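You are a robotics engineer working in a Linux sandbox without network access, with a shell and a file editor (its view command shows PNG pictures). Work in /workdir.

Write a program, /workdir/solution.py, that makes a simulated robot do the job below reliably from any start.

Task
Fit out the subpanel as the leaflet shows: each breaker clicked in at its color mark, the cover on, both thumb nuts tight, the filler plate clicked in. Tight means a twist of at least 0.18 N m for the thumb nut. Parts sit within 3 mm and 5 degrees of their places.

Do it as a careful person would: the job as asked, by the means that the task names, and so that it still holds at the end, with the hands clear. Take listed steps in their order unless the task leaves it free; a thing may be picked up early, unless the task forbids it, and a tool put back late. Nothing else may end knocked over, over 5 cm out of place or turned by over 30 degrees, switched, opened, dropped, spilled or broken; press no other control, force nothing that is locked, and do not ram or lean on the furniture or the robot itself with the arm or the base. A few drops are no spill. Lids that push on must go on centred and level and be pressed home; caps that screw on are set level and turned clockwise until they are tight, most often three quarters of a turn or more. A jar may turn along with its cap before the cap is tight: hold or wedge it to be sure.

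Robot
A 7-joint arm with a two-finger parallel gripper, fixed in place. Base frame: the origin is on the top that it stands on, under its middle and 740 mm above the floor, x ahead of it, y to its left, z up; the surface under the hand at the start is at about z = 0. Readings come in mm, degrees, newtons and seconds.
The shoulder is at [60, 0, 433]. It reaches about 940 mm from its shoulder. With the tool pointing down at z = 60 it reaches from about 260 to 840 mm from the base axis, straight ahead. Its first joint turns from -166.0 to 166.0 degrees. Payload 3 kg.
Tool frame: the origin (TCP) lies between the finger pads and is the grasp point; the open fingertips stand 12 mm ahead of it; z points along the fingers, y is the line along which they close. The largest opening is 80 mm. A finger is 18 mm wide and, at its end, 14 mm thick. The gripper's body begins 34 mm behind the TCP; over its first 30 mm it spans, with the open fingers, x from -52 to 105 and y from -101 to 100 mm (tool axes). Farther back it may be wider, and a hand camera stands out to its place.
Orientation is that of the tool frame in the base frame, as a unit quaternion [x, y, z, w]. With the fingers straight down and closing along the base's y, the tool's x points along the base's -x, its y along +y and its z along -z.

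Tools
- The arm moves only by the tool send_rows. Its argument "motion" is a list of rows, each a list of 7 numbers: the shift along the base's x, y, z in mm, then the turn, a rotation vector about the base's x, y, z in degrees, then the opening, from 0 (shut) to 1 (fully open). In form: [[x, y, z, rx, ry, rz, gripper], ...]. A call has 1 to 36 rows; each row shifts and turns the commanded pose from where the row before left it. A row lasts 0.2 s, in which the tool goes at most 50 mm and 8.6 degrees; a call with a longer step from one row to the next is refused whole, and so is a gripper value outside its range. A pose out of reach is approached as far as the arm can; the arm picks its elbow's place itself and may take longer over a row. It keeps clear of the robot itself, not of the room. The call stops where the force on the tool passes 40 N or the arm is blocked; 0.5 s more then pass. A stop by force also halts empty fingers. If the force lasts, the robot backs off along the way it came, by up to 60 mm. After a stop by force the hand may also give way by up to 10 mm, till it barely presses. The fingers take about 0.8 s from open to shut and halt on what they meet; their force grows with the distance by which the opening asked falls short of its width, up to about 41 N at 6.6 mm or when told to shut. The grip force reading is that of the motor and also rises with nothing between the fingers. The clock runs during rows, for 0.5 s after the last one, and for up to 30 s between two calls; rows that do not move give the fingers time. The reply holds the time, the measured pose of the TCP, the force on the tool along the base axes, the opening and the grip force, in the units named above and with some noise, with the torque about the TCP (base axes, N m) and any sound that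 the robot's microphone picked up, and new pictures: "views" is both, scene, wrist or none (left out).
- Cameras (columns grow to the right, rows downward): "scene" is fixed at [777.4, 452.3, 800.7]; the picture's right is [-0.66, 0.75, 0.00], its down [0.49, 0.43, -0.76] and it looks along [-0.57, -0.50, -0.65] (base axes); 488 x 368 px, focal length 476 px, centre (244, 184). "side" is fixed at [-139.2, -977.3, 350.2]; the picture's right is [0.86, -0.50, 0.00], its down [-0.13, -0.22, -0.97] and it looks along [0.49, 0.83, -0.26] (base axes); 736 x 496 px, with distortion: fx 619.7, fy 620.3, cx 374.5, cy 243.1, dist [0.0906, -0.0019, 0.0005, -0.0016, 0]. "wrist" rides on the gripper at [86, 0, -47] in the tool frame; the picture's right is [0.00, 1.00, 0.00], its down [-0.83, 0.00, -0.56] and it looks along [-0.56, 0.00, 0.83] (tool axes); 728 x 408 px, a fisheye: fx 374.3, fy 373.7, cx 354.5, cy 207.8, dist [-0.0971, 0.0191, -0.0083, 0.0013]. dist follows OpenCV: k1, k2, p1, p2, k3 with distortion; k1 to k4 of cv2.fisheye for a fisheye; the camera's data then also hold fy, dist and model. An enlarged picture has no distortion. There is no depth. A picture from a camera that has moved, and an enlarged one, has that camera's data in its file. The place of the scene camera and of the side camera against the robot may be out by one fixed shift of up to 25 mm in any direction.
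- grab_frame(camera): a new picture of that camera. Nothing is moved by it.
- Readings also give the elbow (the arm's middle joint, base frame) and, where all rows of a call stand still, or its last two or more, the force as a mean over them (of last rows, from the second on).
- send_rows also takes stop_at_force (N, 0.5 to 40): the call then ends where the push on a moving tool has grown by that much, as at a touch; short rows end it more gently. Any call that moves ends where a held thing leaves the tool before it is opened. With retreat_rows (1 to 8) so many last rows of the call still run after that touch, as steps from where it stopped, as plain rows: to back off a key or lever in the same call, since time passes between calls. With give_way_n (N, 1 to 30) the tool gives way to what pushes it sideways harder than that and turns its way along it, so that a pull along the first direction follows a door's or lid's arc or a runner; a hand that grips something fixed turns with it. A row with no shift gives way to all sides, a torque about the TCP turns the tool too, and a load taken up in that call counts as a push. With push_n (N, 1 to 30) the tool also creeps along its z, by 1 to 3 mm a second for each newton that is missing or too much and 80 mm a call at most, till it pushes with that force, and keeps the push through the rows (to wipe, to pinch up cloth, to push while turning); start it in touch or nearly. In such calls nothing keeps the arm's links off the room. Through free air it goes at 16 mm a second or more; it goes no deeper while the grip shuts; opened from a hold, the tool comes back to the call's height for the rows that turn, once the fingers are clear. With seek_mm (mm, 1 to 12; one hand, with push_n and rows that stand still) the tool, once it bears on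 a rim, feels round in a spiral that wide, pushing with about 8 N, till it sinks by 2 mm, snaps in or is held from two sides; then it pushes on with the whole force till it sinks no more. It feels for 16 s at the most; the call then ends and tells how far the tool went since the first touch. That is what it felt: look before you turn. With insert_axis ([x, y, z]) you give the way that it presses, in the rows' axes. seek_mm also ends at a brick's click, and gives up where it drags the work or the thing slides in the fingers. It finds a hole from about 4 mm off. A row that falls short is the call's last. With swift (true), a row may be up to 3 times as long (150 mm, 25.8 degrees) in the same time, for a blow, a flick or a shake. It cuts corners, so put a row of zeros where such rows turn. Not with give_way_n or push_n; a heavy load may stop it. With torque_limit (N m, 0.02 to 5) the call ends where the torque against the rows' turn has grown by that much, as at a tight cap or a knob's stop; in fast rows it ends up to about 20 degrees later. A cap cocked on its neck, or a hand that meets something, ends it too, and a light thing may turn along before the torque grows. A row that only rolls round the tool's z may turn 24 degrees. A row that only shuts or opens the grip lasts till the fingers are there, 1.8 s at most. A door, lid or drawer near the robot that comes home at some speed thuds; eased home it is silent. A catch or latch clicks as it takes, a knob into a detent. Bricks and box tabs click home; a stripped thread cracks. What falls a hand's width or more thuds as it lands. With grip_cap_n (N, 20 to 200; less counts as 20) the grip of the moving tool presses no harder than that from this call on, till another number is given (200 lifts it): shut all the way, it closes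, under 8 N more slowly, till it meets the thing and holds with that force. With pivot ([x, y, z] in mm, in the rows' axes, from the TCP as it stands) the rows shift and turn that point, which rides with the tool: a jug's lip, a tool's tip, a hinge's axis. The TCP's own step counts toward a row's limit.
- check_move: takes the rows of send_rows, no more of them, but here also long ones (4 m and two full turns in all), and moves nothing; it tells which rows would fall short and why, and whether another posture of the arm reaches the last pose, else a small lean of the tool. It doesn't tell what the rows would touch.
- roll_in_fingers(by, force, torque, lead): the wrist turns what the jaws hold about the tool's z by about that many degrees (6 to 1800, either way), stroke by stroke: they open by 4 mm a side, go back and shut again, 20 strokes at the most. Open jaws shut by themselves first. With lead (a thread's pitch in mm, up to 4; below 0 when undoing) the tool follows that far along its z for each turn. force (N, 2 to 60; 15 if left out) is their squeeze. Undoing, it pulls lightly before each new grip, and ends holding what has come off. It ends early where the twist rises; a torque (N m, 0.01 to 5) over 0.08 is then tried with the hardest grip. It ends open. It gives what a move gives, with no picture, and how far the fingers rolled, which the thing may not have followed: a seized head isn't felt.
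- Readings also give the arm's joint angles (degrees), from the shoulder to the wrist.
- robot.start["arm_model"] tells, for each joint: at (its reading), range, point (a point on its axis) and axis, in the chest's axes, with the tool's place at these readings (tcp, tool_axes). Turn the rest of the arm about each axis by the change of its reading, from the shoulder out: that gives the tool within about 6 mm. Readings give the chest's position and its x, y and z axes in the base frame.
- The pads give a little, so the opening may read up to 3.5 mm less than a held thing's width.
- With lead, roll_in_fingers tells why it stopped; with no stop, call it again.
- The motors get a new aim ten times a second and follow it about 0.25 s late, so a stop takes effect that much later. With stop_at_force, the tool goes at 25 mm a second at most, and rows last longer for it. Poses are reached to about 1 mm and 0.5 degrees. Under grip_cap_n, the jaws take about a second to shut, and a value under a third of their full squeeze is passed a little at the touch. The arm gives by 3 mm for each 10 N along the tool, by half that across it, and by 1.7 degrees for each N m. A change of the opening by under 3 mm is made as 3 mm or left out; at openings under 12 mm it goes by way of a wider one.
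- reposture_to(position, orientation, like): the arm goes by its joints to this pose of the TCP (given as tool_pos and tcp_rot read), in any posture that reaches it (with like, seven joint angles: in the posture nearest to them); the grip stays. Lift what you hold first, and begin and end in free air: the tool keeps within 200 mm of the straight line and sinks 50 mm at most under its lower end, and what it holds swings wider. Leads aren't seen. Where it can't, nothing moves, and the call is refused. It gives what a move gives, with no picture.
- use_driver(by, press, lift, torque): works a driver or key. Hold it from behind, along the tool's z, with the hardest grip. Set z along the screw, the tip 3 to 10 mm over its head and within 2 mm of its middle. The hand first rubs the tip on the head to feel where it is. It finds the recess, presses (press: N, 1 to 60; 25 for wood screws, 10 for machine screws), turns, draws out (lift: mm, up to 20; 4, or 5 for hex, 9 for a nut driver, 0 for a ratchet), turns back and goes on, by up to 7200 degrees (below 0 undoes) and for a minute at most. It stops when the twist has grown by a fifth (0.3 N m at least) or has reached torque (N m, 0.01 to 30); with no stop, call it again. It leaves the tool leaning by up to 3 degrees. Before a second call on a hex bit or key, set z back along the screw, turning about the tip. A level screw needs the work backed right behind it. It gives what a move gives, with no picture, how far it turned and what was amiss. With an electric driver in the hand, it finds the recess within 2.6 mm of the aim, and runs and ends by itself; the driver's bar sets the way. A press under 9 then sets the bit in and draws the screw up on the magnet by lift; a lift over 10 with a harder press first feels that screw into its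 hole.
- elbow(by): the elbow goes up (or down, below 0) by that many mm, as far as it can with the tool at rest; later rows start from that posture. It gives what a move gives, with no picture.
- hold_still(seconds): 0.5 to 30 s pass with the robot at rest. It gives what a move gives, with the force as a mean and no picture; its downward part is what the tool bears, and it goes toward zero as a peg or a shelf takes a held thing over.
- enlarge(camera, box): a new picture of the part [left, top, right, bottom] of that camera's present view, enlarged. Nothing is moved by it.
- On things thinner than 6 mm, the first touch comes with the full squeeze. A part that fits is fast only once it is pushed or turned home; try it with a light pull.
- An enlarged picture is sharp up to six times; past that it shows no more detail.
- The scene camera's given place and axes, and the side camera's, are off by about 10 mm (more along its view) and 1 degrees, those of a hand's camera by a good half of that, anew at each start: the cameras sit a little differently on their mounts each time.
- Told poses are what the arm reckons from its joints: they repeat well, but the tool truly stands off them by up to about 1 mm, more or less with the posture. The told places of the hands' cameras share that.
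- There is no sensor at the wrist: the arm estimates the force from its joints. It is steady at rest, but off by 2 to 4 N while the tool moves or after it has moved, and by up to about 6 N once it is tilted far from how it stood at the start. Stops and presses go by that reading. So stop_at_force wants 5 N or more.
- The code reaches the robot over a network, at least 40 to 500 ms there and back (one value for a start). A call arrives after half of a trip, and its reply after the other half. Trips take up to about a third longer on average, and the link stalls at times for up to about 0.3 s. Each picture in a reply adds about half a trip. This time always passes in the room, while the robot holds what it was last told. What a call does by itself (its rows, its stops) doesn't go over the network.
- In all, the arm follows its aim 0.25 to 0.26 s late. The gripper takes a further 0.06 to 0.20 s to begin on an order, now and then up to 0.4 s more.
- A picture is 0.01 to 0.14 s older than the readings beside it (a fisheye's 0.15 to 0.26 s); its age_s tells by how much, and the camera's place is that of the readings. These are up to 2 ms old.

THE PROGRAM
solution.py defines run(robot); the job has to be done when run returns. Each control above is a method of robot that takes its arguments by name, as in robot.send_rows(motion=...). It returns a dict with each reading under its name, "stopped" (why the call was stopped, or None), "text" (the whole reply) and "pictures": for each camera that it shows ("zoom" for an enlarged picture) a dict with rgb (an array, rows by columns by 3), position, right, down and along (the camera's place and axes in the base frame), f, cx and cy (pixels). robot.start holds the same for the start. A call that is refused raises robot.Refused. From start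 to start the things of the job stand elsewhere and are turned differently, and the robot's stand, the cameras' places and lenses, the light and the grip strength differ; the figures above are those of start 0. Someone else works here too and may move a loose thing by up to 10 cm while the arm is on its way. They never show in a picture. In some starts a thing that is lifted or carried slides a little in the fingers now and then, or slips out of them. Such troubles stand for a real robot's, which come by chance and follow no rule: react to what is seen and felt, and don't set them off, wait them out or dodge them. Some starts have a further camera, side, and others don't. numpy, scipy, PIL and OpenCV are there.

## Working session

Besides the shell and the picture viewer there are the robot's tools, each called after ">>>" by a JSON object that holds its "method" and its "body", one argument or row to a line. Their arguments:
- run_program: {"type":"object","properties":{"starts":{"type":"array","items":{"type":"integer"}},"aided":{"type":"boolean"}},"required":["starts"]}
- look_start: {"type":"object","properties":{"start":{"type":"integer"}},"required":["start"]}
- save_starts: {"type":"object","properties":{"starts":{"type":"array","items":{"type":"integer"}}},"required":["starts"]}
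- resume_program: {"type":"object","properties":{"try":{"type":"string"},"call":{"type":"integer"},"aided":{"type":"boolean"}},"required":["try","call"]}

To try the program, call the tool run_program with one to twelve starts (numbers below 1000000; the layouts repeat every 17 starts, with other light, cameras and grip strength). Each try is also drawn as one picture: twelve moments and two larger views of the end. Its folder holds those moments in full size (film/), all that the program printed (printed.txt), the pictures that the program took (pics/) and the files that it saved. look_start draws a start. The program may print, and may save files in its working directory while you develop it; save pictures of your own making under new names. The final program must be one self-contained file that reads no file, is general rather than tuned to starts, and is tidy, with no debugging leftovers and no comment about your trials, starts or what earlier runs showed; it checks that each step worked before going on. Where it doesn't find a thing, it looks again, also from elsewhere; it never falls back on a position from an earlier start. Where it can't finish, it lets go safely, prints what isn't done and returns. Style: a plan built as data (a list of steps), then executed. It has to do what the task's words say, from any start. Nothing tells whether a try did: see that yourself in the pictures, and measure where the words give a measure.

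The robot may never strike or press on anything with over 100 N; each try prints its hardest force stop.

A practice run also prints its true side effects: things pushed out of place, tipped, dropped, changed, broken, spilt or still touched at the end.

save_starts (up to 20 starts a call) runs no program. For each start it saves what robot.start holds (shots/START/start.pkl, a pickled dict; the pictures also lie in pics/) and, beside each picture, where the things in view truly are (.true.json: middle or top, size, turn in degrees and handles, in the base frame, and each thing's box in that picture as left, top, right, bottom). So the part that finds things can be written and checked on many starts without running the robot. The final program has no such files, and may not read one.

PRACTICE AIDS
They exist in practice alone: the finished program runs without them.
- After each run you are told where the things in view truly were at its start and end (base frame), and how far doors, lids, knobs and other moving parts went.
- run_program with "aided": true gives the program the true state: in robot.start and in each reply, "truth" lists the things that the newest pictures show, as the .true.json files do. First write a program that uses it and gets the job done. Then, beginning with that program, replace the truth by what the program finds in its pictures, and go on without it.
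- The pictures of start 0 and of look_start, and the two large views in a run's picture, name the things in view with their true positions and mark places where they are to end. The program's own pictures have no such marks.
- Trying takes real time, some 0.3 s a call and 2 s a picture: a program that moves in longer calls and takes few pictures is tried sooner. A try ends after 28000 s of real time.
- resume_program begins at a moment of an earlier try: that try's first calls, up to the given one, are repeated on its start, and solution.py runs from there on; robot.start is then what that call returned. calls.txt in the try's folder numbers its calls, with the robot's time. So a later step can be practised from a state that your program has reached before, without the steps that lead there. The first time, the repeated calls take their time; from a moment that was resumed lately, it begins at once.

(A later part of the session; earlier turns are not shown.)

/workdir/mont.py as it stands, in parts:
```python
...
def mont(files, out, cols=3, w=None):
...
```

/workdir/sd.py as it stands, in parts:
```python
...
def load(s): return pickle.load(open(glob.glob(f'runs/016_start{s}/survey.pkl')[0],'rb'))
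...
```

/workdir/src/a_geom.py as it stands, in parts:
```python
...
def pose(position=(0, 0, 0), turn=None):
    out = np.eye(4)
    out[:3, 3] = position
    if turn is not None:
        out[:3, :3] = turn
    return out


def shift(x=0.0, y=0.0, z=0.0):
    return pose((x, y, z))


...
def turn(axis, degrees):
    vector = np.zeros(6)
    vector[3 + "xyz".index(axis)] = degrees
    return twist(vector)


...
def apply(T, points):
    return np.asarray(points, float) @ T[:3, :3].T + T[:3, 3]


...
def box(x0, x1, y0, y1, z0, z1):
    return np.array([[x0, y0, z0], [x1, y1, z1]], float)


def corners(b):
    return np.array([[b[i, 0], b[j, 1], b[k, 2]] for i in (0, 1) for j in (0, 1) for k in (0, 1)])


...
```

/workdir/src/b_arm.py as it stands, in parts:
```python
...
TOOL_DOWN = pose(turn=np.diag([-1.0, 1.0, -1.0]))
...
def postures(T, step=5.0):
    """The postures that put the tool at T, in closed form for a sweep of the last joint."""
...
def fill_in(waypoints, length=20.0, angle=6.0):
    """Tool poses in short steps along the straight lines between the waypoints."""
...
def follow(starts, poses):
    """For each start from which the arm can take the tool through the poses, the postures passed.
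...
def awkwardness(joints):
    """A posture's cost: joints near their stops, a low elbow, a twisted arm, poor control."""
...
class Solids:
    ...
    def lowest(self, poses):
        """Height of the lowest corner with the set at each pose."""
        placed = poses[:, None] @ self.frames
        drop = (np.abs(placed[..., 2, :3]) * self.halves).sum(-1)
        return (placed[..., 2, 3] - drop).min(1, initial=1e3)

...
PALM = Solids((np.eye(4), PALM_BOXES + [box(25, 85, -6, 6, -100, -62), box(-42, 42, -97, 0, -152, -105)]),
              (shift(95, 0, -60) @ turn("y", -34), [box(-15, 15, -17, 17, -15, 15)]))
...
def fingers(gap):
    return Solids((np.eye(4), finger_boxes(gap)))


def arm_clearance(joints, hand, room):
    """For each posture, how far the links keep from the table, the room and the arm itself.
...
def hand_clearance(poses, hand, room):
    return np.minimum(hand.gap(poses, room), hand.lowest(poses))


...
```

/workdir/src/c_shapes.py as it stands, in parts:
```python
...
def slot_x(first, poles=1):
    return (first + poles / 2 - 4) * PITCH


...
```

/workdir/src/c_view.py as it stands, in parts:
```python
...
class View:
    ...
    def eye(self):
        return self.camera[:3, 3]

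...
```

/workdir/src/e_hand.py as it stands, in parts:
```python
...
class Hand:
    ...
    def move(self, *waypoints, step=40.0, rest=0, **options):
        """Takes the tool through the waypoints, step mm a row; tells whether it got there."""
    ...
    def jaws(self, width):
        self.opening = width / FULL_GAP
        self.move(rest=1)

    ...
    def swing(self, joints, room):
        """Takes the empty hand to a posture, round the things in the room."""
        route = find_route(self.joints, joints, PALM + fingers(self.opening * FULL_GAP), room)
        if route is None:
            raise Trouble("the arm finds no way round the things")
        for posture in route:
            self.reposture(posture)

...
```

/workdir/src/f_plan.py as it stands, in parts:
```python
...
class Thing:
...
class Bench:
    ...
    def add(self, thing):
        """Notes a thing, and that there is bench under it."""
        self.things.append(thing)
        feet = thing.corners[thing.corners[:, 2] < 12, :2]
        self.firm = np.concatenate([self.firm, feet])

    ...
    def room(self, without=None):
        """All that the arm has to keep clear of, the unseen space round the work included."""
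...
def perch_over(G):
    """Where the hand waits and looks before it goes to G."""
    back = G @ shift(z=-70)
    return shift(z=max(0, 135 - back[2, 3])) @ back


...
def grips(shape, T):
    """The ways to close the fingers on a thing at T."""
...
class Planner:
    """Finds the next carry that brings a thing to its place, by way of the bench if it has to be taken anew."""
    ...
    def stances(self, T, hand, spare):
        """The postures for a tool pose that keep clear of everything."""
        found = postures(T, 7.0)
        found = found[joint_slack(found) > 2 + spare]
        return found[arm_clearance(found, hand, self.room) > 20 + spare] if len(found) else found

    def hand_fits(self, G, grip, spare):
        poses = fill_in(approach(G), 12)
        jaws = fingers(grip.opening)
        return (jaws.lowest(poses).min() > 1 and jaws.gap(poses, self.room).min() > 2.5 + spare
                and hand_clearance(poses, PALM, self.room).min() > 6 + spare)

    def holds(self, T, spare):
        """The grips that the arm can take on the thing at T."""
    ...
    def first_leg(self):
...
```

```bash
cd /workdir && cat src/f_plan.py dev.py sd.py truth.py mont.py
```

```text
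# --------------------------------------------------------------------------
# What stands on the bench, and how a thing can be carried across it
# --------------------------------------------------------------------------

@dataclass(eq=False)
class Thing:
    kind: str
    pose: np.ndarray
    fitted: bool = False

    @property
    def shape(self):
        return SHAPES[self.kind]

    @property
    def middle(self):
        return apply(self.pose, self.shape.bounds.mean(0))

    @property
    def corners(self):
        return apply(self.pose, corners(self.shape.bounds))


class Bench:
    def __init__(self):
        self.things = []
        self.firm = np.zeros((0, 2))

    def add(self, thing):
        """Notes a thing, and that there is bench under it."""
        self.things.append(thing)
        feet = thing.corners[thing.corners[:, 2] < 12, :2]
        self.firm = np.concatenate([self.firm, feet])

    def all(self, kind):
        return [thing for thing in self.things if thing.kind == kind]

    def screens(self, without=None):
        return [(thing.pose, thing.shape.boxes) for thing in self.things if thing is not without]

    def room(self, without=None):
        """All that the arm has to keep clear of, the unseen space round the work included."""
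        stand = corners(box(-200, 200, -200, 200, 0, 0))[:, :2]
        ring = cv2.convexHull(np.concatenate([self.firm, stand]).astype(np.float32))[:, 0]
        fence = []
        for angle in range(0, 360, 30):
            outward = turn("z", angle)
            fence.append((outward @ shift((ring @ outward[:2, 0]).max() + 250), [box(0, 400, -1200, 1200, 0, UNSEEN_TOP)]))
        return STAND + Solids(*fence, *[(t.pose, t.shape.bulk) for t in self.things if t is not without])

    def free_spots(self, without):
        """Points of bare bench, with the clear space round each."""
        ring = cv2.convexHull(self.firm.astype(np.float32))
        ticks = np.arange(-900, 901, 25.0)
        points = np.array([(x, y, 5.0) for x in ticks for y in ticks if cv2.pointPolygonTest(ring, (x, y), True) > 12])
        room = self.room(without)
        space = np.minimum(room.point_gap(points), room.point_gap(points + 65 * UP))
        return points[:, :2], space


UNSEEN_TOP = 470.0


@dataclass(eq=False)
class Grip:
    hold: np.ndarray  # the tool in the thing's frame
    width: float
    fitting: bool
    cost: float

    @property
    def opening(self):
        return min(max(self.width + 14, 24), FULL_GAP)


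@dataclass(eq=False)
class Leg:
    """One carry: the grip, the posture at the perch, the tool's way through the air and the thing's goal."""
    grip: Grip
    posture: np.ndarray
    way: list
    goal: np.ndarray
    cost: float
    final: bool = False


def perch_over(G):
    """Where the hand waits and looks before it goes to G."""
    back = G @ shift(z=-70)
    return shift(z=max(0, 135 - back[2, 3])) @ back


def approach(G):
    return [perch_over(G), G @ shift(z=-28), G]


def grips(shape, T):
    """The ways to close the fingers on a thing at T."""
    down = -T[2, :3]
    floor = Solids((T, shape.boxes)).lowest(np.eye(4)[None])[0] - T[2, 3]
    own = Solids((np.eye(4), shape.boxes))
    tips = corners(box(-9, 9, 0, 0, 0, FINGERTIP))
    for rank, pinch in enumerate(shape.pinches):
        axis = np.eye(3)[pinch.axis]
        if abs(axis @ down) > 0.45:
            continue
        for tilt in (0, 22, -22, 27, -27, 35, -35, 43, -43):
            z = twist(np.r_[0, 0, 0, tilt * axis])[:3, :3] @ unit(down - (axis @ down) * axis)
            for y in (axis, -axis):
                hold = pose(pinch.point, np.array([np.cross(y, z), y, z]).T)
                hold[2, 3] += max(0, pinch.ledge + 0.9 - apply(hold, tips)[:, 2].min())
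                hold[:3, 3] -= down * max(0, floor + 1.8 + (apply(hold, tips) @ down).max())
                holds = np.array([shift(z=extra) @ hold for extra in (0, 1, 2)])
                clear = (PALM + fingers(pinch.width + 2)).gap(holds, own) > 0.5
                if clear.any():
                    yield Grip(holds[clear.argmax()], pinch.width, rank == 0 and z[2] < -0.999, abs(tilt) / 4 + 2 * rank)


def yaw_and_slope(T):
    """The heading of the tool's closing line, and the tool's turn once that heading is taken out."""
    yaw = math.degrees(math.atan2(-T[0, 1], T[1, 1]))
    return yaw, turn("z", -yaw) @ pose(turn=T[:3, :3])


def sweeps(A, B):
    """Level ways from A to B round the arm's foot, each with a cost, cheapest first."""
    (yaw_a, slope_a), (yaw_b, slope_b) = yaw_and_slope(A), yaw_and_slope(B)
    a, b = (complex(*(T[:2, 3] - SHOULDER[:2])) for T in (A, B))
    swing = np.angle(b / a)
    roll = (yaw_b - yaw_a - math.degrees(swing) + 180) % 360 - 180
    shares = np.linspace(0, 1, 9)
    for extra in sorted((0, -360, 360), key=lambda k: abs(roll + k)):
        if abs(roll + extra) > 260:
            break
        for detour, radial in enumerate((shares, 1 - (1 - shares) ** 3, shares ** 3)):
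            points = (abs(a) + radial * (abs(b) - abs(a))) * np.exp(1j * (np.angle(a) + shares * swing))
            yield abs(roll + extra) / 25 + 2 * detour, [
                flat(SHOULDER[0] + p.real, SHOULDER[1] + p.imag, yaw_a + s * (math.degrees(swing) + roll + extra),
                     A[2, 3] + s * (B[2, 3] - A[2, 3])) @ between(slope_a, slope_b, s) for p, s in zip(points, shares)]


class Planner:
    """Finds the next carry that brings a thing to its place, by way of the bench if it has to be taken anew."""

    def __init__(self, bench, thing, places, banned=()):
        self.bench, self.thing, self.shape, self.places = bench, thing, thing.shape, places
        self.room = bench.room(without=thing)
        self.banned = banned
        self.known = {}

    def stances(self, T, hand, spare):
        """The postures for a tool pose that keep clear of everything."""
        found = postures(T, 7.0)
        found = found[joint_slack(found) > 2 + spare]
        return found[arm_clearance(found, hand, self.room) > 20 + spare] if len(found) else found

    def hand_fits(self, G, grip, spare):
        poses = fill_in(approach(G), 12)
        jaws = fingers(grip.opening)
        return (jaws.lowest(poses).min() > 1 and jaws.gap(poses, self.room).min() > 2.5 + spare
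                and hand_clearance(poses, PALM, self.room).min() > 6 + spare)

    def holds(self, T, spare):
        """The grips that the arm can take on the thing at T."""
        key = T.tobytes(), spare
            options = list(grips(self.shape, T))
            if self.thing.kind == "thumb nut":
                options = [replace(grip, hold=turn("z", yaw) @ grip.hold) for grip in options for yaw in range(0, 180, 30)]
            self.known[key] = sorted((grip for grip in options if self.hand_fits(T @ grip.hold, grip, spare)
                                      and len(self.stances(T @ grip.hold, PALM, spare))), key=lambda grip: grip.cost)

    def ways(self, G, T, load, spare):
        """Ways through the air from over G to over T that keep the hand and its load clear."""
        drops = [X[2, 3] - load.lowest(X[None])[0] for X in (G, T)]
        outward = np.r_[unit(G[:2, 3] - SHOULDER[:2]), 0]
        carried = load + PALM
        for height in (45, 90, 104, 116, 128, 150):
            if height < T[2, 3] - drops[1] + 16:
                continue
            for sidestep in (0, 35, 70):
                low = pose(sidestep * outward + 16 * UP) @ G
                A, B = shift(z=height + drops[0] - low[2, 3]) @ low, shift(z=height + drops[1] - T[2, 3]) @ T
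                if carried.gap(fill_in([low, A]), STAND).min() > 8:
                    break
            rise = [shift(z=16) @ G, low] if sidestep else []
            for cost, sweep in sweeps(A, B):
                poses = fill_in(sweep)
                if carried.gap(poses, self.room).min() > 10 + spare and load.lowest(poses).min() > 15:
                    yield cost + height / 30, rise + sweep

    def connect(self, start, goal, final, spare=0.0):
        """A good carry of the thing from one pose to another, or None."""
        legs = []
        for grip in self.holds(start, spare):
            G, T = start @ grip.hold, goal @ grip.hold
            if (final and not grip.fitting) or T[2, 2] > -0.33 or (legs and grip.cost > legs[0].grip.cost + 5):
                continue
            load = Solids((inv(grip.hold), self.shape.boxes))
            if not final and not self.hand_fits(T, grip, 4):
                continue
            ends = self.stances(T, PALM + load, spare)
            for cost, way in islice(self.ways(G, T, load, spare), 5 if len(ends) else 0):
                paths = follow(ends, fill_in([T, *way[::-1], G, *approach(G)[-2::-1]]))
                paths = paths[joint_slack(paths).min(1, initial=99) > 2 + spare]
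                costs = awkwardness(paths[:, ::3]).max(1, initial=0) + cost + grip.cost
                for k in np.argsort(costs)[:8]:
                    if (all(np.abs(paths[k, -1] - other).max() > 25 for other in self.banned)
                            and arm_clearance(paths[k, ::2], PALM + load, self.room).min() > 18 + spare):
                        legs.append(Leg(grip, paths[k, -1], way, goal, costs[k], final))
                        break
                else:
                    continue
                break
        return min(legs, key=lambda leg: leg.cost, default=None)

    def finish(self, start, spare=0.0):
        legs = [self.connect(start, place, True, spare) for place in self.places]
        return min(filter(None, legs), key=lambda leg: leg.cost, default=None)

    def stops(self, rests):
        """Poses on bare bench, the handiest first."""
        points, space = self.bench.free_spots(self.thing)
        reach = np.linalg.norm(points - SHOULDER[:2], axis=1)
        target = self.places[0][:2, 3]
        liked = np.clip(np.linalg.norm(target - SHOULDER[:2]) + 50, 290, 450)
        cost = np.abs(reach - liked) + np.linalg.norm(points - target, axis=1) / 4 - np.minimum(space, 110)
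        radius = np.linalg.norm(np.ptp(self.shape.bounds, axis=0)[:2]) / 2
        usable = np.flatnonzero((space > radius + 8) & (reach > 215) & (reach < 680))
        chosen = []
        for k in usable[np.argsort(cost[usable])]:
            if all(np.linalg.norm(points[k] - other) > 65 for other in chosen):
                chosen.append(points[k])
        yaws = [0] if self.thing.kind == "thumb nut" else range(0, 360, 30)
        return [[flat(x, y, yaw) @ rest for rest in rests for yaw in yaws] for x, y in chosen[:14]]

    def first_leg(self):
        here = self.thing.pose
        leg = self.finish(here)
        if leg or not self.holds(here, 0.0):
            return leg
        stages = []
        for poses in self.stops(self.shape.rests[:1]):
            good = [stage for stage in poses if self.finish(stage, 2.0)]
            stages += good
            legs = [leg for leg in (self.connect(here, stage, False) for stage in good) if leg]
            if legs:
                return min(legs, key=lambda leg: leg.cost)
            if len(stages) > 24:
                break
        same_side = max(self.shape.rests, key=lambda rest: rest[2, :3] @ here[2, :3])
        for poses in self.stops([same_side, self.shape.rests[0]]):
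            for halfway in poses:
                leg = self.connect(here, halfway, False)
                if leg and any(self.connect(halfway, stage, False, 2.0) for stage in stages):
                    return leg
        return None
import sys,glob,pickle,time,json
for f in ('a_geom','b_arm','c_view','c_shapes','d_find','f_plan'): exec(open(f'src/{f}.py').read())
from mont import mont
np.set_printoptions(suppress=True,precision=2,linewidth=170)
KIND={'fif':'blue breaker','twe':'red breaker','dou':'green breaker','gro':'yellow breaker','fil':'filler plate','thu':'thumb nut'}
def draw(view,items,w=None):
    im=(255*(view.rgb[:,:,::-1]/255.)**.75).astype(np.uint8).copy()
    for shape,T in items:
        P,_=edge_points(shape,2.); ok=~rays_blocked(apply(inv(T),view.eye),P,shape.boxes)
        for u in view.project(apply(T,P[ok])): cv2.circle(im,(int(round(u[0]*8)),int(round(u[1]*8))),8,(0,255,0),-1,cv2.LINE_AA,3)
    return im if w is None else cv2.resize(im,(w,w*im.shape[0]//im.shape[1]),interpolation=cv2.INTER_AREA)
import pickle,glob
def load(s): return pickle.load(open(glob.glob(f'runs/016_start{s}/survey.pkl')[0],'rb'))
S=[1003,1004,1005,1006,1007,1008,1009,1012,1014,1016,1017,1018]
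import json,pickle,sys,glob
def things(s):
    T={}
    for f in glob.glob(f'shots/{s}/pics/000_*.true.json'):
        for t in json.load(open(f))['things']:
            if 'yaw' not in t: continue
            T[(t['name'],tuple(t['centre']))]=t
    return T
if __name__=='__main__':
  for s in map(int,sys.argv[1:]):
    d=pickle.load(open(f'shots/{s}/start.pkl','rb'))
    w=d['pictures']['wrist']
    print(s,s%17,d['tool_pos'],d['pictures']['scene']['position'], list(d['pictures']), w['f'],w['cx'],w['cy'],w['dist'])
    print('   ','; '.join(f"{k[0][:7] if k[0][:3]!='sub' else k[0]} {[int(x) for x in k[1]]} y{t['yaw']:.0f} t{t['tilt']}" for k,t in sorted(things(s).items())))
import sys, cv2, numpy as np
def mont(files, out, cols=3, w=None):
    ims=[cv2.imread(f) if isinstance(f,str) else f for f in files]
    if w: ims=[cv2.resize(i,(w,int(i.shape[0]*w/i.shape[1])),interpolation=cv2.INTER_AREA if i.shape[1]>w else cv2.INTER_CUBIC) for i in ims]
    H=max(i.shape[0] for i in ims);W=max(i.shape[1] for i in ims)
    rows=(len(ims)+cols-1)//cols
    M=np.zeros((rows*H,cols*W,3),np.uint8)
    for k,i in enumerate(ims):
        M[(k//cols)*H:(k//cols)*H+i.shape[0],(k%cols)*W:(k%cols)*W+i.shape[1]]=i
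    cv2.imwrite(out,M)
if __name__=='__main__':
    mont(sys.argv[4:],sys.argv[1],int(sys.argv[2]),int(sys.argv[3]) or None)
```

```bash
cd /workdir && python -c "
import pickle,numpy as np
L=pickle.load(open('layouts.pkl','rb'))
for k in sorted(L):
    print(k,'; '.join(f'{n[:4]} ({T[0,3]:.0f},{T[1,3]:.0f},{T[2,3]:.0f}) zz{T[2,2]:.1f}' for n,T in L[k]))
" ; cat t8.py; cat e4.py; cat exp_hand.py | head -60; cat mk.sh
```

```text
0 pane (310,-50,0) zz1.0; cove (279,275,0) zz1.0; blue (137,-273,0) zz1.0; red  (269,-306,12) zz0.0; gree (411,-265,0) zz1.0; red  (400,-403,12) zz0.0; blue (466,-371,12) zz0.0; yell (183,-428,0) zz1.0; thum (127,-514,0) zz1.0; thum (377,-587,0) zz1.0; fill (233,-579,0) zz1.0; leaf (553,-111,132) zz0.5
1 pane (311,-150,0) zz1.0; cove (318,210,0) zz1.0; blue (98,-316,12) zz0.0; red  (208,-396,12) zz0.0; gree (365,-408,0) zz1.0; red  (328,-502,0) zz1.0; blue (443,-558,12) zz0.0; yell (236,-555,12) zz0.0; thum (183,-699,0) zz1.0; thum (320,-706,0) zz1.0; fill (485,-641,0) zz1.0; leaf (527,-199,132) zz0.5
2 pane (310,-303,0) zz1.0; cove (271,45,0) zz1.0; blue (263,-481,12) zz0.0; red  (142,-547,0) zz1.0; gree (421,-524,25) zz0.0; red  (400,-629,12) zz0.0; blue (408,-658,12) zz0.0; yell (220,-660,12) zz0.0; thum (179,-720,0) zz1.0; thum (353,-774,0) zz1.0; fill (498,-720,0) zz1.0; leaf (553,-303,132) zz0.5
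3 pane (310,-150,0) zz1.0; cove (289,187,0) zz1.0; blue (172,-377,12) zz0.0; red  (260,-478,12) zz0.0; gree (302,-379,25) zz0.0; red  (369,-495,0) zz1.0; blue (472,-460,0) zz1.0; yell (84,-489,12) zz0.0; thum (119,-624,0) zz1.0; thum (395,-686,0) zz1.0; fill (485,-535,0) zz1.0; leaf (574,-153,132) zz0.5
4 pane (305,150,0) zz1.0; cove (235,509,0) zz1.0; blue (235,-88,12) zz0.0; red  (307,-168,12) zz0.0; gree (438,-22,25) zz0.0; red  (518,-147,12) zz0.0; blue (385,-246,12) zz0.0; yell (237,-284,12) zz0.0; thum (120,-252,0) zz1.0; thum (215,-380,0) zz1.0; fill (430,-274,0) zz1.0; leaf (589,147,132) zz0.5
5 pane (350,315,0) zz1.0; cove (7,339,0) zz1.0; blue (501,86,12) zz0.0; red  (617,155,0) zz1.0; gree (573,364,25) zz0.0; red  (665,335,0) zz1.0; blue (738,475,12) zz0.0; yell (737,199,12) zz0.0; thum (864,205,0) zz1.0; thum (796,279,0) zz1.0; fill (771,356,0) zz1.0; leaf (296,589,132) zz0.5
6 pane (310,-250,0) zz1.0; cove (243,105,0) zz1.0; blue (98,-449,12) zz0.0; red  (248,-552,0) zz1.0; gree (322,-483,25) zz0.0; red  (351,-567,0) zz1.0; blue (446,-623,12) zz0.0; yell (112,-551,0) zz1.0; thum (217,-597,0) zz1.0; thum (362,-623,0) zz1.0; fill (393,-765,0) zz1.0; leaf (535,-270,132) zz0.5
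7 pane (331,-141,0) zz1.0; cove (257,203,0) zz1.0; blue (96,-352,12) zz0.0; red  (115,-499,12) zz0.0; gree (397,-362,25) zz0.0; red  (252,-475,0) zz1.0; blue (455,-541,12) zz0.0; yell (290,-325,12) zz0.0; thum (107,-553,0) zz1.0; thum (212,-537,0) zz1.0; fill (343,-491,0) zz1.0; leaf (542,-196,132) zz0.5
8 pane (344,-111,0) zz1.0; cove (279,216,0) zz1.0; blue (129,-267,12) zz0.0; red  (150,-455,12) zz0.0; gree (393,-397,25) zz0.0; red  (343,-470,12) zz0.0; blue (495,-530,12) zz0.0; yell (182,-588,12) zz0.0; thum (194,-681,0) zz1.0; thum (299,-593,0) zz1.0; fill (394,-689,0) zz1.0; leaf (587,-108,132) zz0.5
9 pane (303,-295,0) zz1.0; cove (247,59,0) zz1.0; blue (88,-387,12) zz0.0; red  (133,-522,12) zz0.0; gree (273,-523,0) zz1.0; red  (448,-620,0) zz1.0; blue (256,-681,12) zz0.0; yell (11,-599,12) zz0.0; thum (167,-732,0) zz1.0; thum (101,-795,0) zz1.0; fill (364,-613,0) zz1.0; leaf (546,-295,132) zz0.5
10 pane (305,-56,0) zz1.0; cove (226,315,0) zz1.0; blue (213,-256,0) zz1.0; red  (69,-248,12) zz0.0; gree (328,-253,0) zz1.0; red  (516,-295,12) zz0.0; blue (315,-449,0) zz1.0; yell (150,-420,0) zz1.0; thum (240,-508,0) zz1.0; thum (291,-551,0) zz1.0; fill (481,-504,0) zz1.0; leaf (548,-49,132) zz0.5
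11 pane (345,305,0) zz1.0; cove (-7,314,0) zz1.0; blue (391,117,12) zz0.0; red  (661,291,12) zz0.0; gree (576,401,25) zz0.0; red  (688,381,0) zz1.0; blue (805,386,12) zz0.0; yell (593,118,12) zz0.0; thum (649,-37,0) zz1.0; thum (781,300,0) zz1.0; fill (795,192,0) zz1.0; leaf (329,582,132) zz0.5
12 pane (345,11,0) zz1.0; cove (239,274,0) zz1.0; blue (248,-231,12) zz0.0; red  (135,-364,12) zz0.0; gree (361,-274,25) zz0.0; red  (372,-329,12) zz0.0; blue (457,-452,0) zz1.0; yell (249,-488,12) zz0.0; thum (116,-591,0) zz1.0; thum (273,-562,0) zz1.0; fill (366,-508,0) zz1.0; leaf (588,11,132) zz0.5
13 pane (350,305,0) zz1.0; cove (42,307,0) zz1.0; blue (505,91,12) zz0.0; red  (582,132,12) zz0.0; gree (560,400,25) zz0.0; red  (563,291,12) zz0.0; blue (767,372,0) zz1.0; yell (695,79,12) zz0.0; thum (862,87,0) zz1.0; thum (875,198,0) zz1.0; fill (804,273,0) zz1.0; leaf (421,593,132) zz0.5
14 pane (348,-196,0) zz1.0; cove (12,-299,0) zz1.0; blue (474,-421,12) zz0.0; red  (586,-256,12) zz0.0; gree (581,-132,25) zz0.0; red  (625,-125,12) zz0.0; blue (682,-145,12) zz0.0; yell (601,-375,12) zz0.0; thum (726,-431,0) zz1.0; thum (745,-339,0) zz1.0; fill (741,-38,0) zz1.0; leaf (467,52,132) zz0.5
15 pane (345,255,0) zz1.0; cove (16,302,0) zz1.0; blue (513,122,12) zz0.0; red  (624,151,0) zz1.0; gree (581,393,25) zz0.0; red  (677,249,0) zz1.0; blue (701,407,0) zz1.0; yell (763,103,12) zz0.0; thum (747,288,0) zz1.0; thum (831,126,0) zz1.0; fill (839,217,0) zz1.0; leaf (345,498,132) zz0.5
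16 pane (306,-220,0) zz1.0; cove (256,104,0) zz1.0; blue (236,-505,12) zz0.0; red  (68,-451,12) zz0.0; gree (368,-493,25) zz0.0; red  (314,-594,0) zz1.0; blue (303,-707,12) zz0.0; yell (194,-649,12) zz0.0; thum (237,-583,0) zz1.0; thum (96,-775,0) zz1.0; fill (398,-606,0) zz1.0; leaf (572,-298,132) zz0.5
exec(open('dev.py').read())
from truth import things
from sd import *
# panel and leaflet poses for every layout, true poses for the rest
P={0:(310,-50,-90),1:(311,-150,-90),2:(310,-303,-90),3:(310,-150,-90),4:(305,150,-90),5:(350,315,0),6:(310,-250,-90),9:(303,-295,-90),11:(345,305,0),13:(350,305,0),14:(348,-196,0),15:(345,255,0)}
L={0:(572,-111,-89),1:(546,-199,-90),4:(606,150,-91),11:(325,600,-3),14:(465,71,7)}
out={}
for s in range(17):
    T=things(s); d=pickle.load(open(f'shots/{s}/start.pkl','rb')); print(s,d['chest position'],end=' ')
    if s not in P:
        v=View(d['pictures']['scene'],np.eye(4)); ch=Chart(v,(330,-100),600,4.); sh=SHAPES['panel']
        r=locate(sh,ch,[flat(330,-100,y) for y in range(0,360,12)],300,8); P[s]=(*r[3][:2,3],yaw_of(r[3])); print(np.round(P[s]),r[1:3],end='')
    items=[('panel',flat(*P[s]))]
    for (n,c),t in T.items():
        if 'leaf' in n: L[s]=(c[0],c[1],t['yaw'])
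        elif 'cover' in n: items.append(('cover',flat(c[0],c[1],t['yaw'])))
        elif n[:3] in KIND:
            k=KIND[n[:3]]; sh=SHAPES[k]
            if t['tilt']<45: items.append((k,flat(c[0],c[1],t['yaw'])))
            else: items.append((k,flat(c[0],c[1],t['yaw'])@sh.rests[1+(int(c[0])%2)]))
    if s not in L: L[s]=(*apply(flat(*P[s]),[0,262,0])[:2],P[s][2])
    items.append(('leaflet',flat(*L[s])@shift(0,-20)@SHAPES['leaflet'].rests[0])); out[s]=items; print()
# true lying poses from the survey zooms
for s in S:
    for a,t,p,_,_ in load(s):
        if t is None or t['name'][:3] not in KIND or t['tilt']<45: continue
        k=KIND[t['name'][:3]]; v=View(p,np.eye(4)); c=np.array(t['centre']); sh=SHAPES[k]
        r=locate(sh,Chart(v,c,100,1.5),[flat(c[0],c[1],y)@R for R in sh.rests[1:3] for y in range(0,360,15)],20,6)
        side=1 if r[3][2,0]<0 else 2; y=yaw_of(r[3]@inv(sh.rests[side]))
        if r[2]>.3:
            for i,(kk,T) in enumerate(out[s%17]):
                if kk==k and np.linalg.norm(apply(T,sh.bounds.mean(0))-c)<10: out[s%17][i]=(k,flat(c[0],c[1],y)@sh.rests[side])
            if s<1006: print(t['yaw'],side,round(y))
pickle.dump(out,open('layouts.pkl','wb'))
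import sys,pickle
def run(robot):
    sys.stdout=open('log.txt','w',buffering=1)
    h=Hand(robot)
    h.move(pose([*h.aim[:2,3],max(h.aim[2,3],400)],h.aim[:3,:3]))
    room=STAND+Solids((np.eye(4),[box(200,1200,-1000,1000,0,310),box(-300,200,-1000,-200,0,310),box(-300,200,250,1000,0,310)]))
    az=[-80,-40,0,40,80]
    if h.joints[0]>0: az=az[::-1]
    out=[]
    for a in az:
        h.swing(np.array([a,0,0,107,0,99,0.]),room); h.move(rest=1)
        r=robot.grab_frame(camera='wrist'); out.append((a,None,r['pictures']['wrist'],r['truth'],h.pose)); print(a,h.joints,h.reply['clock'])
        for t in r['truth']:
            if 'yaw' not in t or 'leaf' in t['name']: continue
            c=np.array(t['centre']); d=math.degrees(math.atan2(c[1],c[0]-60))
            if abs(np.clip(d,-80,80)-a)>20 or 'cover' in t['name']: continue
            c=c+np.r_[np.random.normal(0,8,2),0]
            v=h.look(c+corners(box(-60,60,-60,60,-10,10)))
            out.append((a,t,dict(rgb=v.rgb,position=v.told[:3,3],right=v.told[:3,0],down=v.told[:3,1],along=v.told[:3,2],f=v.focal[0],cx=v.centre[0],cy=v.centre[1]),None,h.pose))
    pickle.dump(out,open('survey.pkl','wb'))
import pickle, time
np.set_printoptions(suppress=True,linewidth=170,precision=1)
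class Arm:
    def __init__(s,robot):
        s.r=robot; s.last=robot.start; s.aim=s.tool; s.g=min(1,s.last['finger_gap']/80) if s.last['grasp_force']<5 else 0
    @property
    def tool(s): return pose(s.last['tool_pos'],Rotation.from_quat(s.last['tcp_rot']).as_matrix())
    @property
    def q(s): return np.array(s.last['joint angles'])
    def go(s,T=None,g=None,step=40,rstep=8,hold=0,**kw):
        T=s.aim if T is None else T
        if g is not None: s.g=g
        d=T[:3,3]-s.aim[:3,3]; rv=rotvec(T[:3,:3]@s.aim[:3,:3].T)
        n=max(1,int(math.ceil(max(np.linalg.norm(d)/step,np.linalg.norm(rv)/rstep))))
        rows=[[*map(float,d/n),*map(float,rv/n),s.g]]*n+[[0,0,0,0,0,0,s.g]]*hold
        while rows:
            s.last=s.r.send_rows(motion=rows[:36],**kw); rows=rows[36:]
            if s.last['stopped']: s.aim=s.tool; return s.last['stopped']
        s.aim=T
        if 'push_n' in kw or 'give_way_n' in kw: s.aim=s.tool
    def rep(s,q):
        T=tool_at(q)
        t0=time.time()
        try:
            s.last=s.r.reposture_to(position=T[:3,3].tolist(),orientation=Rotation.from_matrix(T[:3,:3]).as_quat().tolist(),like=list(map(float,q)))
        except s.r.Refused as e:
            print('REFUSED',e,s.q,q,round(time.time()-t0,1)); return False
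        s.aim=T; print('   rep',q,s.q-q,s.last['clock'],s.last['stopped'],'real',round(time.time()-t0,1)); return True
    def swing(s,q,hand,room,tilt=32):
        barred=[]
        for tries in range(6):
            route=find_route(s.q,q,hand,room,tilt,s.g==0,barred)
            print('route',None if route is None else len(route))
            for node in route:
                if not s.rep(node): barred.append((s.q+node)/2); break
            else: return
        raise RuntimeError('refused')
    def show(s,tag=''):
        r=s.last; extra=[l for l in r['text'].split('\n') if l.split(':')[0] not in ('clock','tool_pos','tcp_rot','force','mean force','moment','finger_gap','grasp_force','joint angles','elbow','chest position','chest axes',"joints allow a turn about the tool's z of",'stops so far')]
        print(tag,r['clock'],r['tool_pos'],'cmd',s.aim[:3,3],'rot',rotvec(s.tool[:3,:3]@s.aim[:3,:3].T),'F',r['force'],'M',r['moment'],'gap',r['finger_gap'],r['grasp_force'],extra)
    def snap(s,name,cam='wrist',box=None):
        r=s.r.grab_frame(camera=cam) if box is None else s.r.enlarge(camera=cam,box=list(box))
        p=list(r['pictures'].values())[0]
        cv2.imwrite(name+'.png',p['rgb'][:,:,::-1]); pickle.dump((p,r.get('truth'),s.last['tool_pos'],s.last['tcp_rot']),open(name+'.pkl','wb'))
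        return p
    def tr(s,name,cam='wrist'):
        for t in s.r.grab_frame(camera=cam).get('truth',[]):
            if name in t['name']: print('   truth',{k:v for k,v in t.items() if k not in('size','box')})
def yp(T):
    y=T[:3,1]; yaw=math.degrees(math.atan2(y[1],y[0]))-90
    R=turn('z',-yaw)[:3,:3]@T[:3,:3]@TOOL_DOWN[:3,:3].T
    return yaw,math.degrees(math.atan2(R[0,2],R[0,0]))
def transit(A,B,way):
    (ya,pa),(yb,pb)=yp(A),yp(B); d=(yb-ya+180)%360-180+360*way
    if abs(d)>280: return None
    return [pose(between(A,B,s)[:3,3])@turn('z',ya+d*s)@turn('y',pa+(pb-pa)*s)@TOOL_DOWN for s in np.linspace(0,1,7)]
def carry(pairs,h,load,room,near):
    out=[]
    for G,T in pairs:
        for way in (0,1,-1):
#!/bin/bash
cat src/a_geom.py src/b_arm.py exp_hand.py $1 > solution.py
```

View /workdir/start0/pics/000_scene.png

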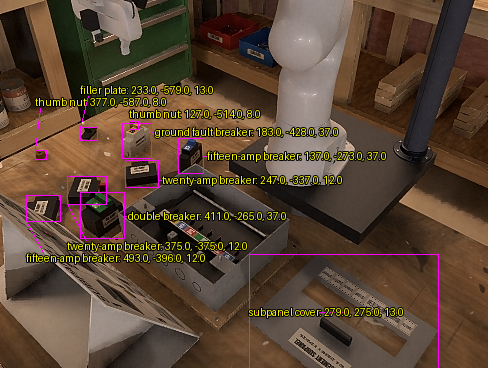

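```bash
cd /workdir && cat > t9.py <<'EOF'
exec(open('dev.py').read())
L=pickle.load(open('layouts.pkl','rb'))
JOB=[('blue breaker',0,1),('red breaker',1,1),('green breaker',2,2),('red breaker',4,1),('blue breaker',5,1),('yellow breaker',6,1),('cover',),('thumb nut',0),('thumb nut',1),('filler plate',)]
for s in map(int,sys.argv[1:]):
    b=Bench()
    for k,T in L[s]: b.add(Thing(k,T))
    P=b.all('panel')[0].pose; out=[]; t00=time.time()
    for j in JOB:
        k=j[0]
        if 'breaker' in k: places=[P@shift(slot_x(j[1],j[2]),SLOT_Y,SEAT)]
        elif k=='cover': places=[P@shift(z=RIM)]
        elif k=='thumb nut': places=[P@shift(*STUDS[j[1]],101)@turn('z',y) for y in range(0,360,45)]
        else: places=[P@shift(slot_x(7),SLOT_Y,88)@turn('z',y) for y in (0,180)]
        t0=time.time(); n=0; desc=''
        cands=[t for t in b.all(k) if not t.fitted]
        for th in cands:
            while n<4:
                leg=Planner(b,th,places).first_leg()
                if leg is None: desc+=' NONE'; break
                n+=1; G=th.pose@leg.grip.hold
                desc+=f' [{leg.cost:.0f} t{math.degrees(math.acos(min(1,-G[2,2]))):.0f}>{math.degrees(math.acos(min(1,-(leg.goal@leg.grip.hold)[2,2]))):.0f} w{leg.grip.width:.0f}'+('' if leg.final else f' ({leg.goal[0,3]:.0f},{leg.goal[1,3]:.0f})')+']'
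                th.pose=leg.goal
                if leg.final: th.fitted=True; break
            if th.fitted: break
        if not th.fitted: th.pose=places[0]; th.fitted=True
        print(s,k[:6],f'{time.time()-t0:.1f}s',desc,flush=True)
EOF
(OMP_NUM_THREADS=1 timeout 550 python t9.py 0 1 2 > v/p0.txt 2>&1 & OMP_NUM_THREADS=1 timeout 550 python t9.py 5 14 4 > v/p1.txt 2>&1; wait); cat v/p0.txt v/p1.txt
```

```text
0 blue b 0.5s  [36 t0>0 w42]
0 red br 91.4s  [31 t0>0 w50 (163,-300)] [37 t22>68 w42 (125,-300)] [43 t0>0 w42]
0 green  10.2s  [18 t0>0 w42 (125,-300)] [40 t0>0 w42]
0 red br 9.4s  [43 t22>68 w42 (125,-300)] [37 t0>0 w42]
0 blue b 10.0s  [48 t22>68 w42 (125,-300)] [36 t0>0 w42]
0 yellow 11.3s  [18 t0>0 w42 (125,-300)] [37 t0>0 w42]
0 cover 0.3s  [34 t0>0 w10]
0 thumb  7.3s  [20 t0>0 w25]
0 thumb  5.8s  [24 t0>0 w25]
0 filler 1.0s  [50 t0>0 w4]
1 blue b 34.7s  [39 t0>0 w50 (144,-243)] [38 t22>68 w42 (125,-275)] [32 t0>0 w42]
1 red br 53.1s  [28 t0>0 w42 (163,-275)] [36 t22>68 w42 (125,-275)] [37 t0>0 w42]
1 green  7.4s  [14 t0>0 w42 (125,-350)] [43 t0>0 w42]
1 red br 0.5s  [47 t0>0 w42]
1 blue b 29.8s  [25 t0>0 w42 (162,-350)] [34 t22>68 w42 (125,-350)] [43 t0>0 w42]
1 yellow 7.5s  [35 t22>68 w42 (125,-350)] [40 t0>0 w42]
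1 cover 0.3s  [24 t0>0 w10]
1 thumb  7.1s  [28 t0>0 w25]
1 thumb  5.3s  [41 t0>0 w25]
1 filler 0.7s  [48 t0>0 w4]
2 blue b 12.8s  NONE NONE
2 red br 0.5s  [21 t0>0 w42]
2 green  0.1s  NONE
2 red br 25.8s  [31 t0>0 w42 (163,-450)] [34 t22>68 w42 (125,-450)] [14 t0>0 w42]
2 blue b 21.6s  [24 t0>0 w42 (162,-450)] [34 t22>68 w42 (125,-450)] [14 t0>0 w42]
2 yellow 5.7s  [50 t22>68 w42 (125,-450)] [16 t0>0 w42]
2 cover 0.4s  [43 t0>0 w10]
2 thumb  6.3s  [29 t0>0 w25]
2 thumb  3.4s  [70 t35>35 w25 (125,-450)] [17 t0>0 w25]
2 filler 0.1s  NONE
5 blue b 21.4s  [38 t22>22 w64 (518,132)] [31 t22>68 w42 (425,125)] [13 t0>0 w42]
5 red br 0.5s  [18 t0>0 w42]
5 green  24.7s  [29 t0>0 w50 (507,118)] [37 t22>68 w42 (475,100)] [12 t0>0 w42]
5 red br 0.4s  [23 t0>0 w42]
5 blue b 0.1s  NONE
5 yellow 6.9s  [33 t22>68 w42 (500,100)] [13 t0>0 w42]
5 cover 0.4s  [18 t0>0 w10]
5 thumb  13.2s  [86 t35>35 w25 (0,450)] [16 t0>0 w25]
5 thumb  6.3s  [42 t22>22 w25 (500,100)] [16 t0>0 w25]
5 filler 8.6s  [45 t22>22 w24 (500,100)] [16 t0>0 w4]
14 blue b 6.4s  [33 t22>68 w42 (200,-400)] [38 t0>0 w42]
14 red br 7.3s  [48 t22>68 w42 (200,-400)] [24 t0>0 w42]
14 green  0.1s  NONE
14 red br 24.7s  [32 t0>0 w64 (238,-400)] [31 t22>68 w42 (200,-400)] [13 t0>0 w42]
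14 blue b 24.9s  [33 t0>0 w42 (262,-425)] [27 t22>68 w42 (225,-425)] [14 t0>0 w42]
14 yellow 24.8s  [22 t0>0 w42 (262,-425)] [27 t22>68 w42 (225,-425)] [14 t0>0 w42]
14 cover 0.4s  [26 t0>0 w10]
14 thumb  18.1s  [42 t22>22 w25 (75,-300)] [28 t0>0 w25]
14 thumb  4.5s  [51 t0>0 w25]
14 filler 0.7s  [27 t0>0 w4]
4 blue b 33.7s  NONE [14 t0>0 w42 (382,-232)] [27 t22>68 w42 (350,-250)] [33 t0>0 w42]
4 red br 64.4s  [29 t0>0 w64 (388,-175)] [36 t22>68 w42 (350,-175)] [38 t0>0 w42]
4 green  94.9s  [23 t0>0 w50 (387,-150)] [35 t22>68 w42 (350,-150)] [42 t0>0 w42]
4 red br 10.2s  [30 t22>68 w42 (350,-125)] [40 t0>0 w42]
4 blue b 0.1s  NONE
4 yellow 47.5s  [28 t0>0 w42 (357,-106)] [36 t27>63 w42 (325,-125)] [41 t0>0 w42]
4 cover 0.3s  [21 t0>0 w10]
4 thumb  6.8s  [40 t0>0 w25]
4 thumb  6.3s  [22 t0>0 w25]
4 filler 15.6s  [18 t0>0 w4 (325,-125)] [37 t0>0 w4]
```

```bash
cd /workdir && cat > t10.py <<'EOF'
exec(open('dev.py').read())
L=pickle.load(open('layouts.pkl','rb'))
def top(items,size=420):
    im=np.full((size,size,3),200,np.uint8); f=lambda p:(int((-p[1]+850)/1700*size*1),int((-p[0]+1250)/1700*size))
    for T,bs in [(np.eye(4),[box(-210,152,-132,220,0,1)])]+[(T,SHAPES[k].boxes) for k,T in items]:
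        for b in bs:
            P=np.array([f(p) for p in apply(T,corners(b))],np.int32); cv2.polylines(im,[cv2.convexHull(P)],True,(0,0,0))
    return im
ims=[top(L[s],900)[180:800] for s in (2,4,5,14)]
mont(ims,'v/top.png',2)
for s,k in ((2,'blue breaker'),(2,'green breaker'),(2,'filler plate'),(5,'blue breaker'),(14,'green breaker'),(4,'blue breaker')):
    b=Bench()
    for kk,T in L[s]: b.add(Thing(kk,T))
    for th in b.all(k):
        p=Planner(b,th,[np.eye(4)]); gs=list(grips(th.shape,th.pose))
        print(s,k,th.middle,'top dir',th.pose[:3,2],len(gs),'fits',sum(p.hand_fits(th.pose@g.hold,g,0) for g in gs),'reach',sum(len(p.stances(th.pose@g.hold,PALM,0))>0 for g in gs),'both',len(p.holds(th.pose,0.)))
EOF
python t10.py
```

```text
2 blue breaker [ 261.  -518.    12.3] top dir [-0.06 -1.    0.  ] 28 fits 0 reach 26 both 0
2 blue breaker [ 421.  -693.    12.3] top dir [ 0.36 -0.93  0.  ] 28 fits 14 reach 2 both 2
2 green breaker [ 395. -497.   25.] top dir [-0.69  0.72  0.  ] 16 fits 0 reach 8 both 0
2 filler plate [ 498.   -720.     12.25] top dir [0. 0. 1.] 36 fits 20 reach 0 both 0
5 blue breaker [521.  117.   12.3] top dir [0.53 0.85 0.  ] 28 fits 2 reach 28 both 2
5 blue breaker [737.  512.   12.3] top dir [-0.04  1.    0.  ] 28 fits 24 reach 0 both 0
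14 green breaker [ 546. -143.   25.] top dir [-0.96 -0.29  0.  ] 16 fits 0 reach 8 both 0
4 blue breaker [199.  -81.   12.3] top dir [-0.98  0.2   0.  ] 28 fits 0 reach 0 both 0
4 blue breaker [ 350.  -257.    12.3] top dir [-0.96 -0.29  0.  ] 28 fits 12 reach 28 both 12
```

View /workdir/v/top.png

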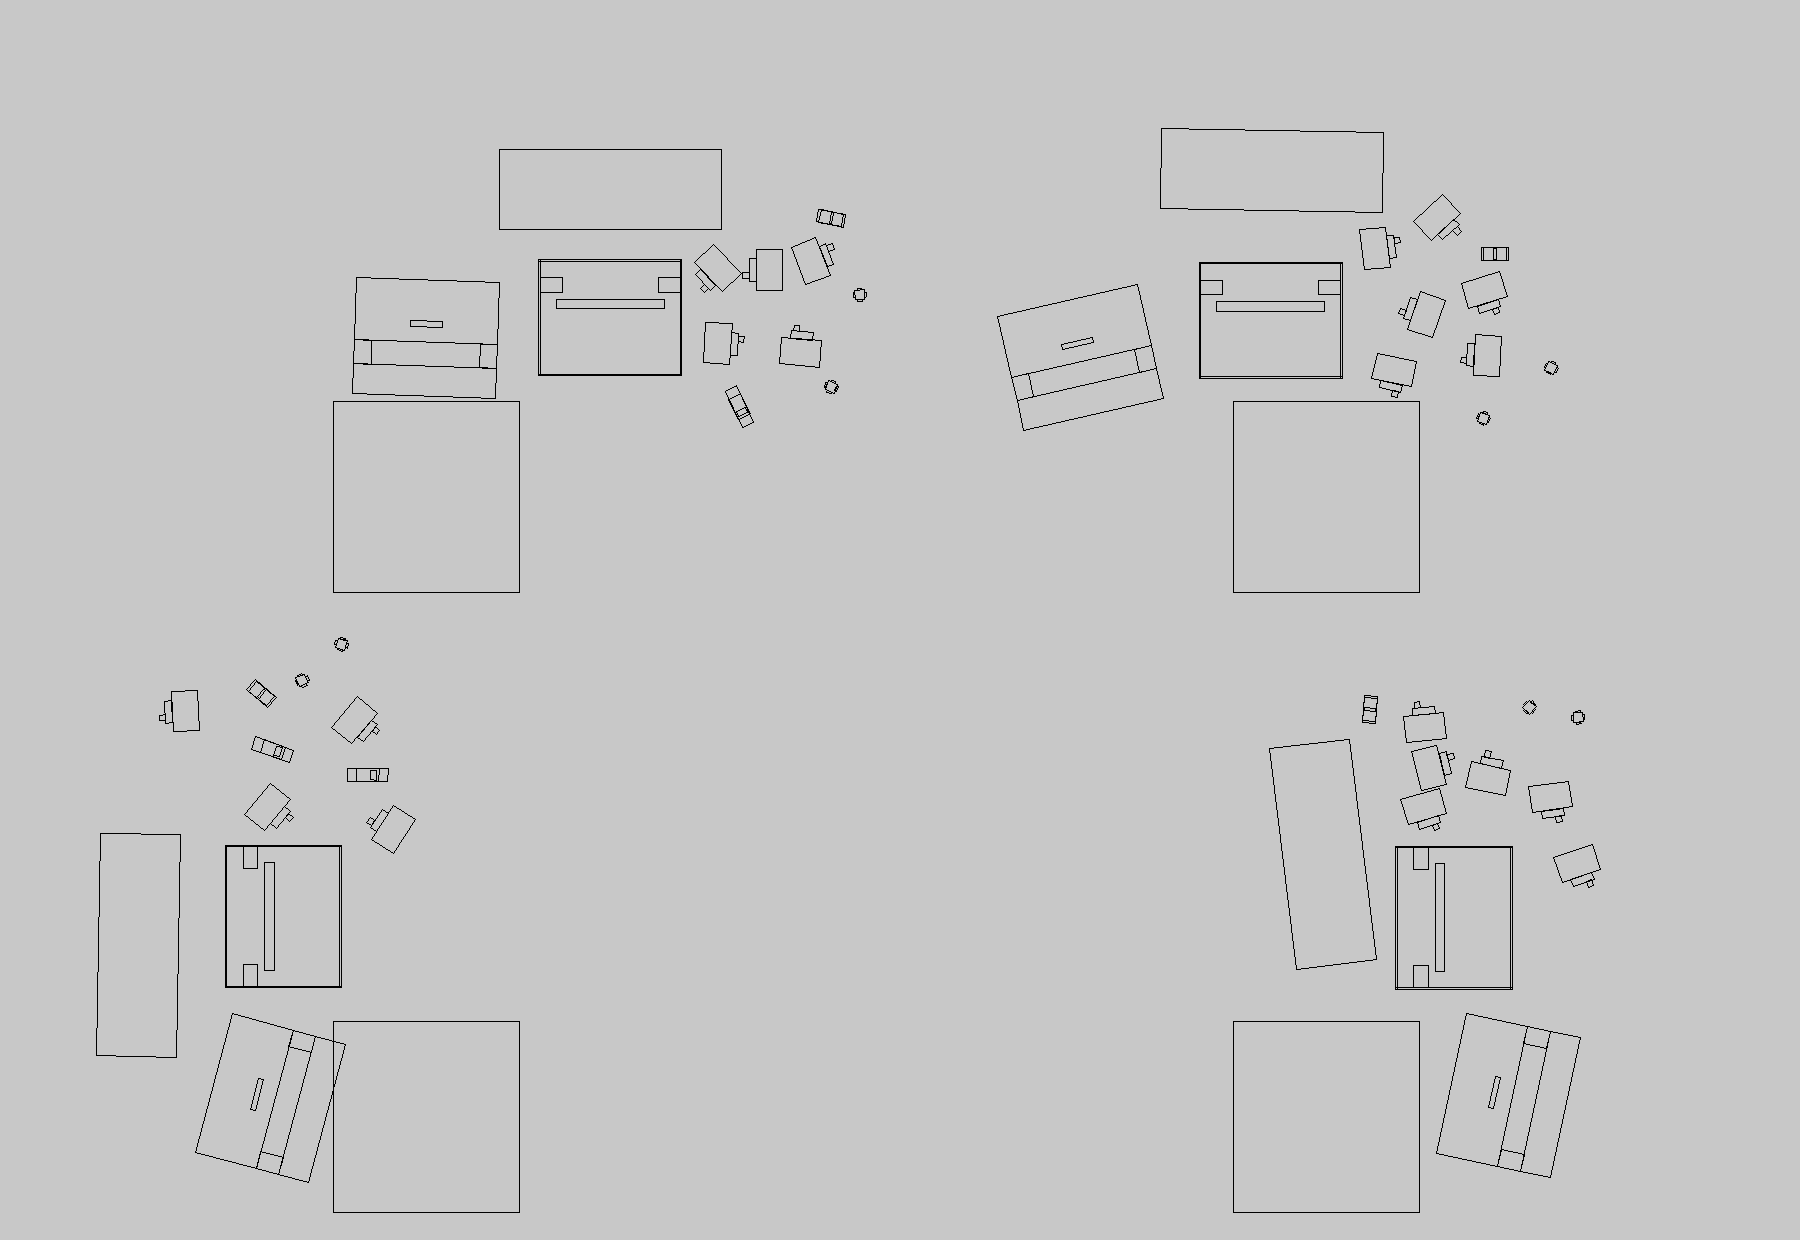

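```bash
cd /workdir && cat > e5.py <<'EOF'
import sys,pickle
np.set_printoptions(suppress=True,precision=1,linewidth=170)
def run(robot):
    sys.stdout=open('log.txt','w',buffering=1)
    h=Hand(robot); L=pickle.load(open('/workdir/layouts.pkl','rb'))
    tp=np.array(robot.start['tool_pos'])
    s=[k for k in (2,4,5) if np.allclose(pickle.load(open(f'/workdir/shots/{k}/start.pkl','rb'))['tool_pos'],tp,atol=3)][0]
    b=Bench()
    for k,T in L[s]: b.add(Thing(k,T))
    def tr(c):
        for t in robot.grab_frame(camera='wrist')['truth']:
            if 'yaw' in t and np.linalg.norm(np.array(t['centre'])[:2]-c[:2])<110 and 'sub' not in t['name']: print('    ',t['name'],t['centre'],t['yaw'],t['tilt'])
    def drag(p,az,tilt,d,gap,push,spin=0):
        h.jaws(gap)
        best=None
        for flip in (0,180):
            G=pose(p)@turn('z',az)@turn('y',-tilt)@turn('z',flip)@TOOL_DOWN@shift(z=-12)
            G=shift(z=p[2]-fingers(gap).lowest(G[None])[0])@G
            way=[shift(*d)@G,G,G@shift(z=-30),perch_over(G)]
            paths=follow(postures(way[0]),fill_in(way))
            paths=[q for q in paths if arm_clearance(q,PALM,b.room()).min()>18]
            hc=hand_clearance(fill_in(way),PALM,b.room()).min()
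            print('flip',flip,len(paths),hc)
            if paths and hc>4:
                q=min(paths,key=lambda q:awkwardness(q).max())
                if best is None or awkwardness(q).max()<best[0]: best=(awkwardness(q).max(),q[-1],G)
        if best is None: return
        _,q,G=best
        h.swing(q,b.room()); h.move(rest=1); tr(p)
        h.move(G@shift(z=-30),shift(z=6)@G,step=20,rest=1); print(h.force)
        h.move(shift(z=-6)@G,step=2,stop_at_force=6); print(h.reply['stopped'],h.pose[:3,3]-G[:3,3],h.force)
        A=shift(z=-push)@h.pose
        h.move(A,rest=2); print('pressed',h.force)
        h.move(pose(A[:3,3]+[*d,0])@turn('z',spin)@pose(turn=A[:3,:3]),step=8,rest=1); print(h.reply['stopped'],h.pose[:3,3]-G[:3,3],h.force,h.reply['text'][-200:])
        h.move(shift(z=15)@h.aim,perch_over(h.aim),rest=1); tr(p)
    h.move(shift(z=60)@h.aim)
    if s==2:
        drag(np.array([398,-503,50.]),-90,0,(-50,0),0,1.5)
        drag(np.array([261,-510,24.6]),-90,0,(-30,-30),20,1.5,30)
    if s==4:
        drag(np.array([212,-84,24.6]),180,25,(45,0),0,1.5)
        drag(np.array([350,-257,24.6]),-40,0,(-30,0),0,3)
    if s==5:
        drag(np.array([715,490,24.6]),37,30,(-60,0),0,1.5)
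EOF
cat src/a_geom.py src/b_arm.py src/c_view.py src/c_shapes.py src/d_find.py src/e_hand.py src/f_plan.py e5.py > solution.py
```

```text
(no output)
```

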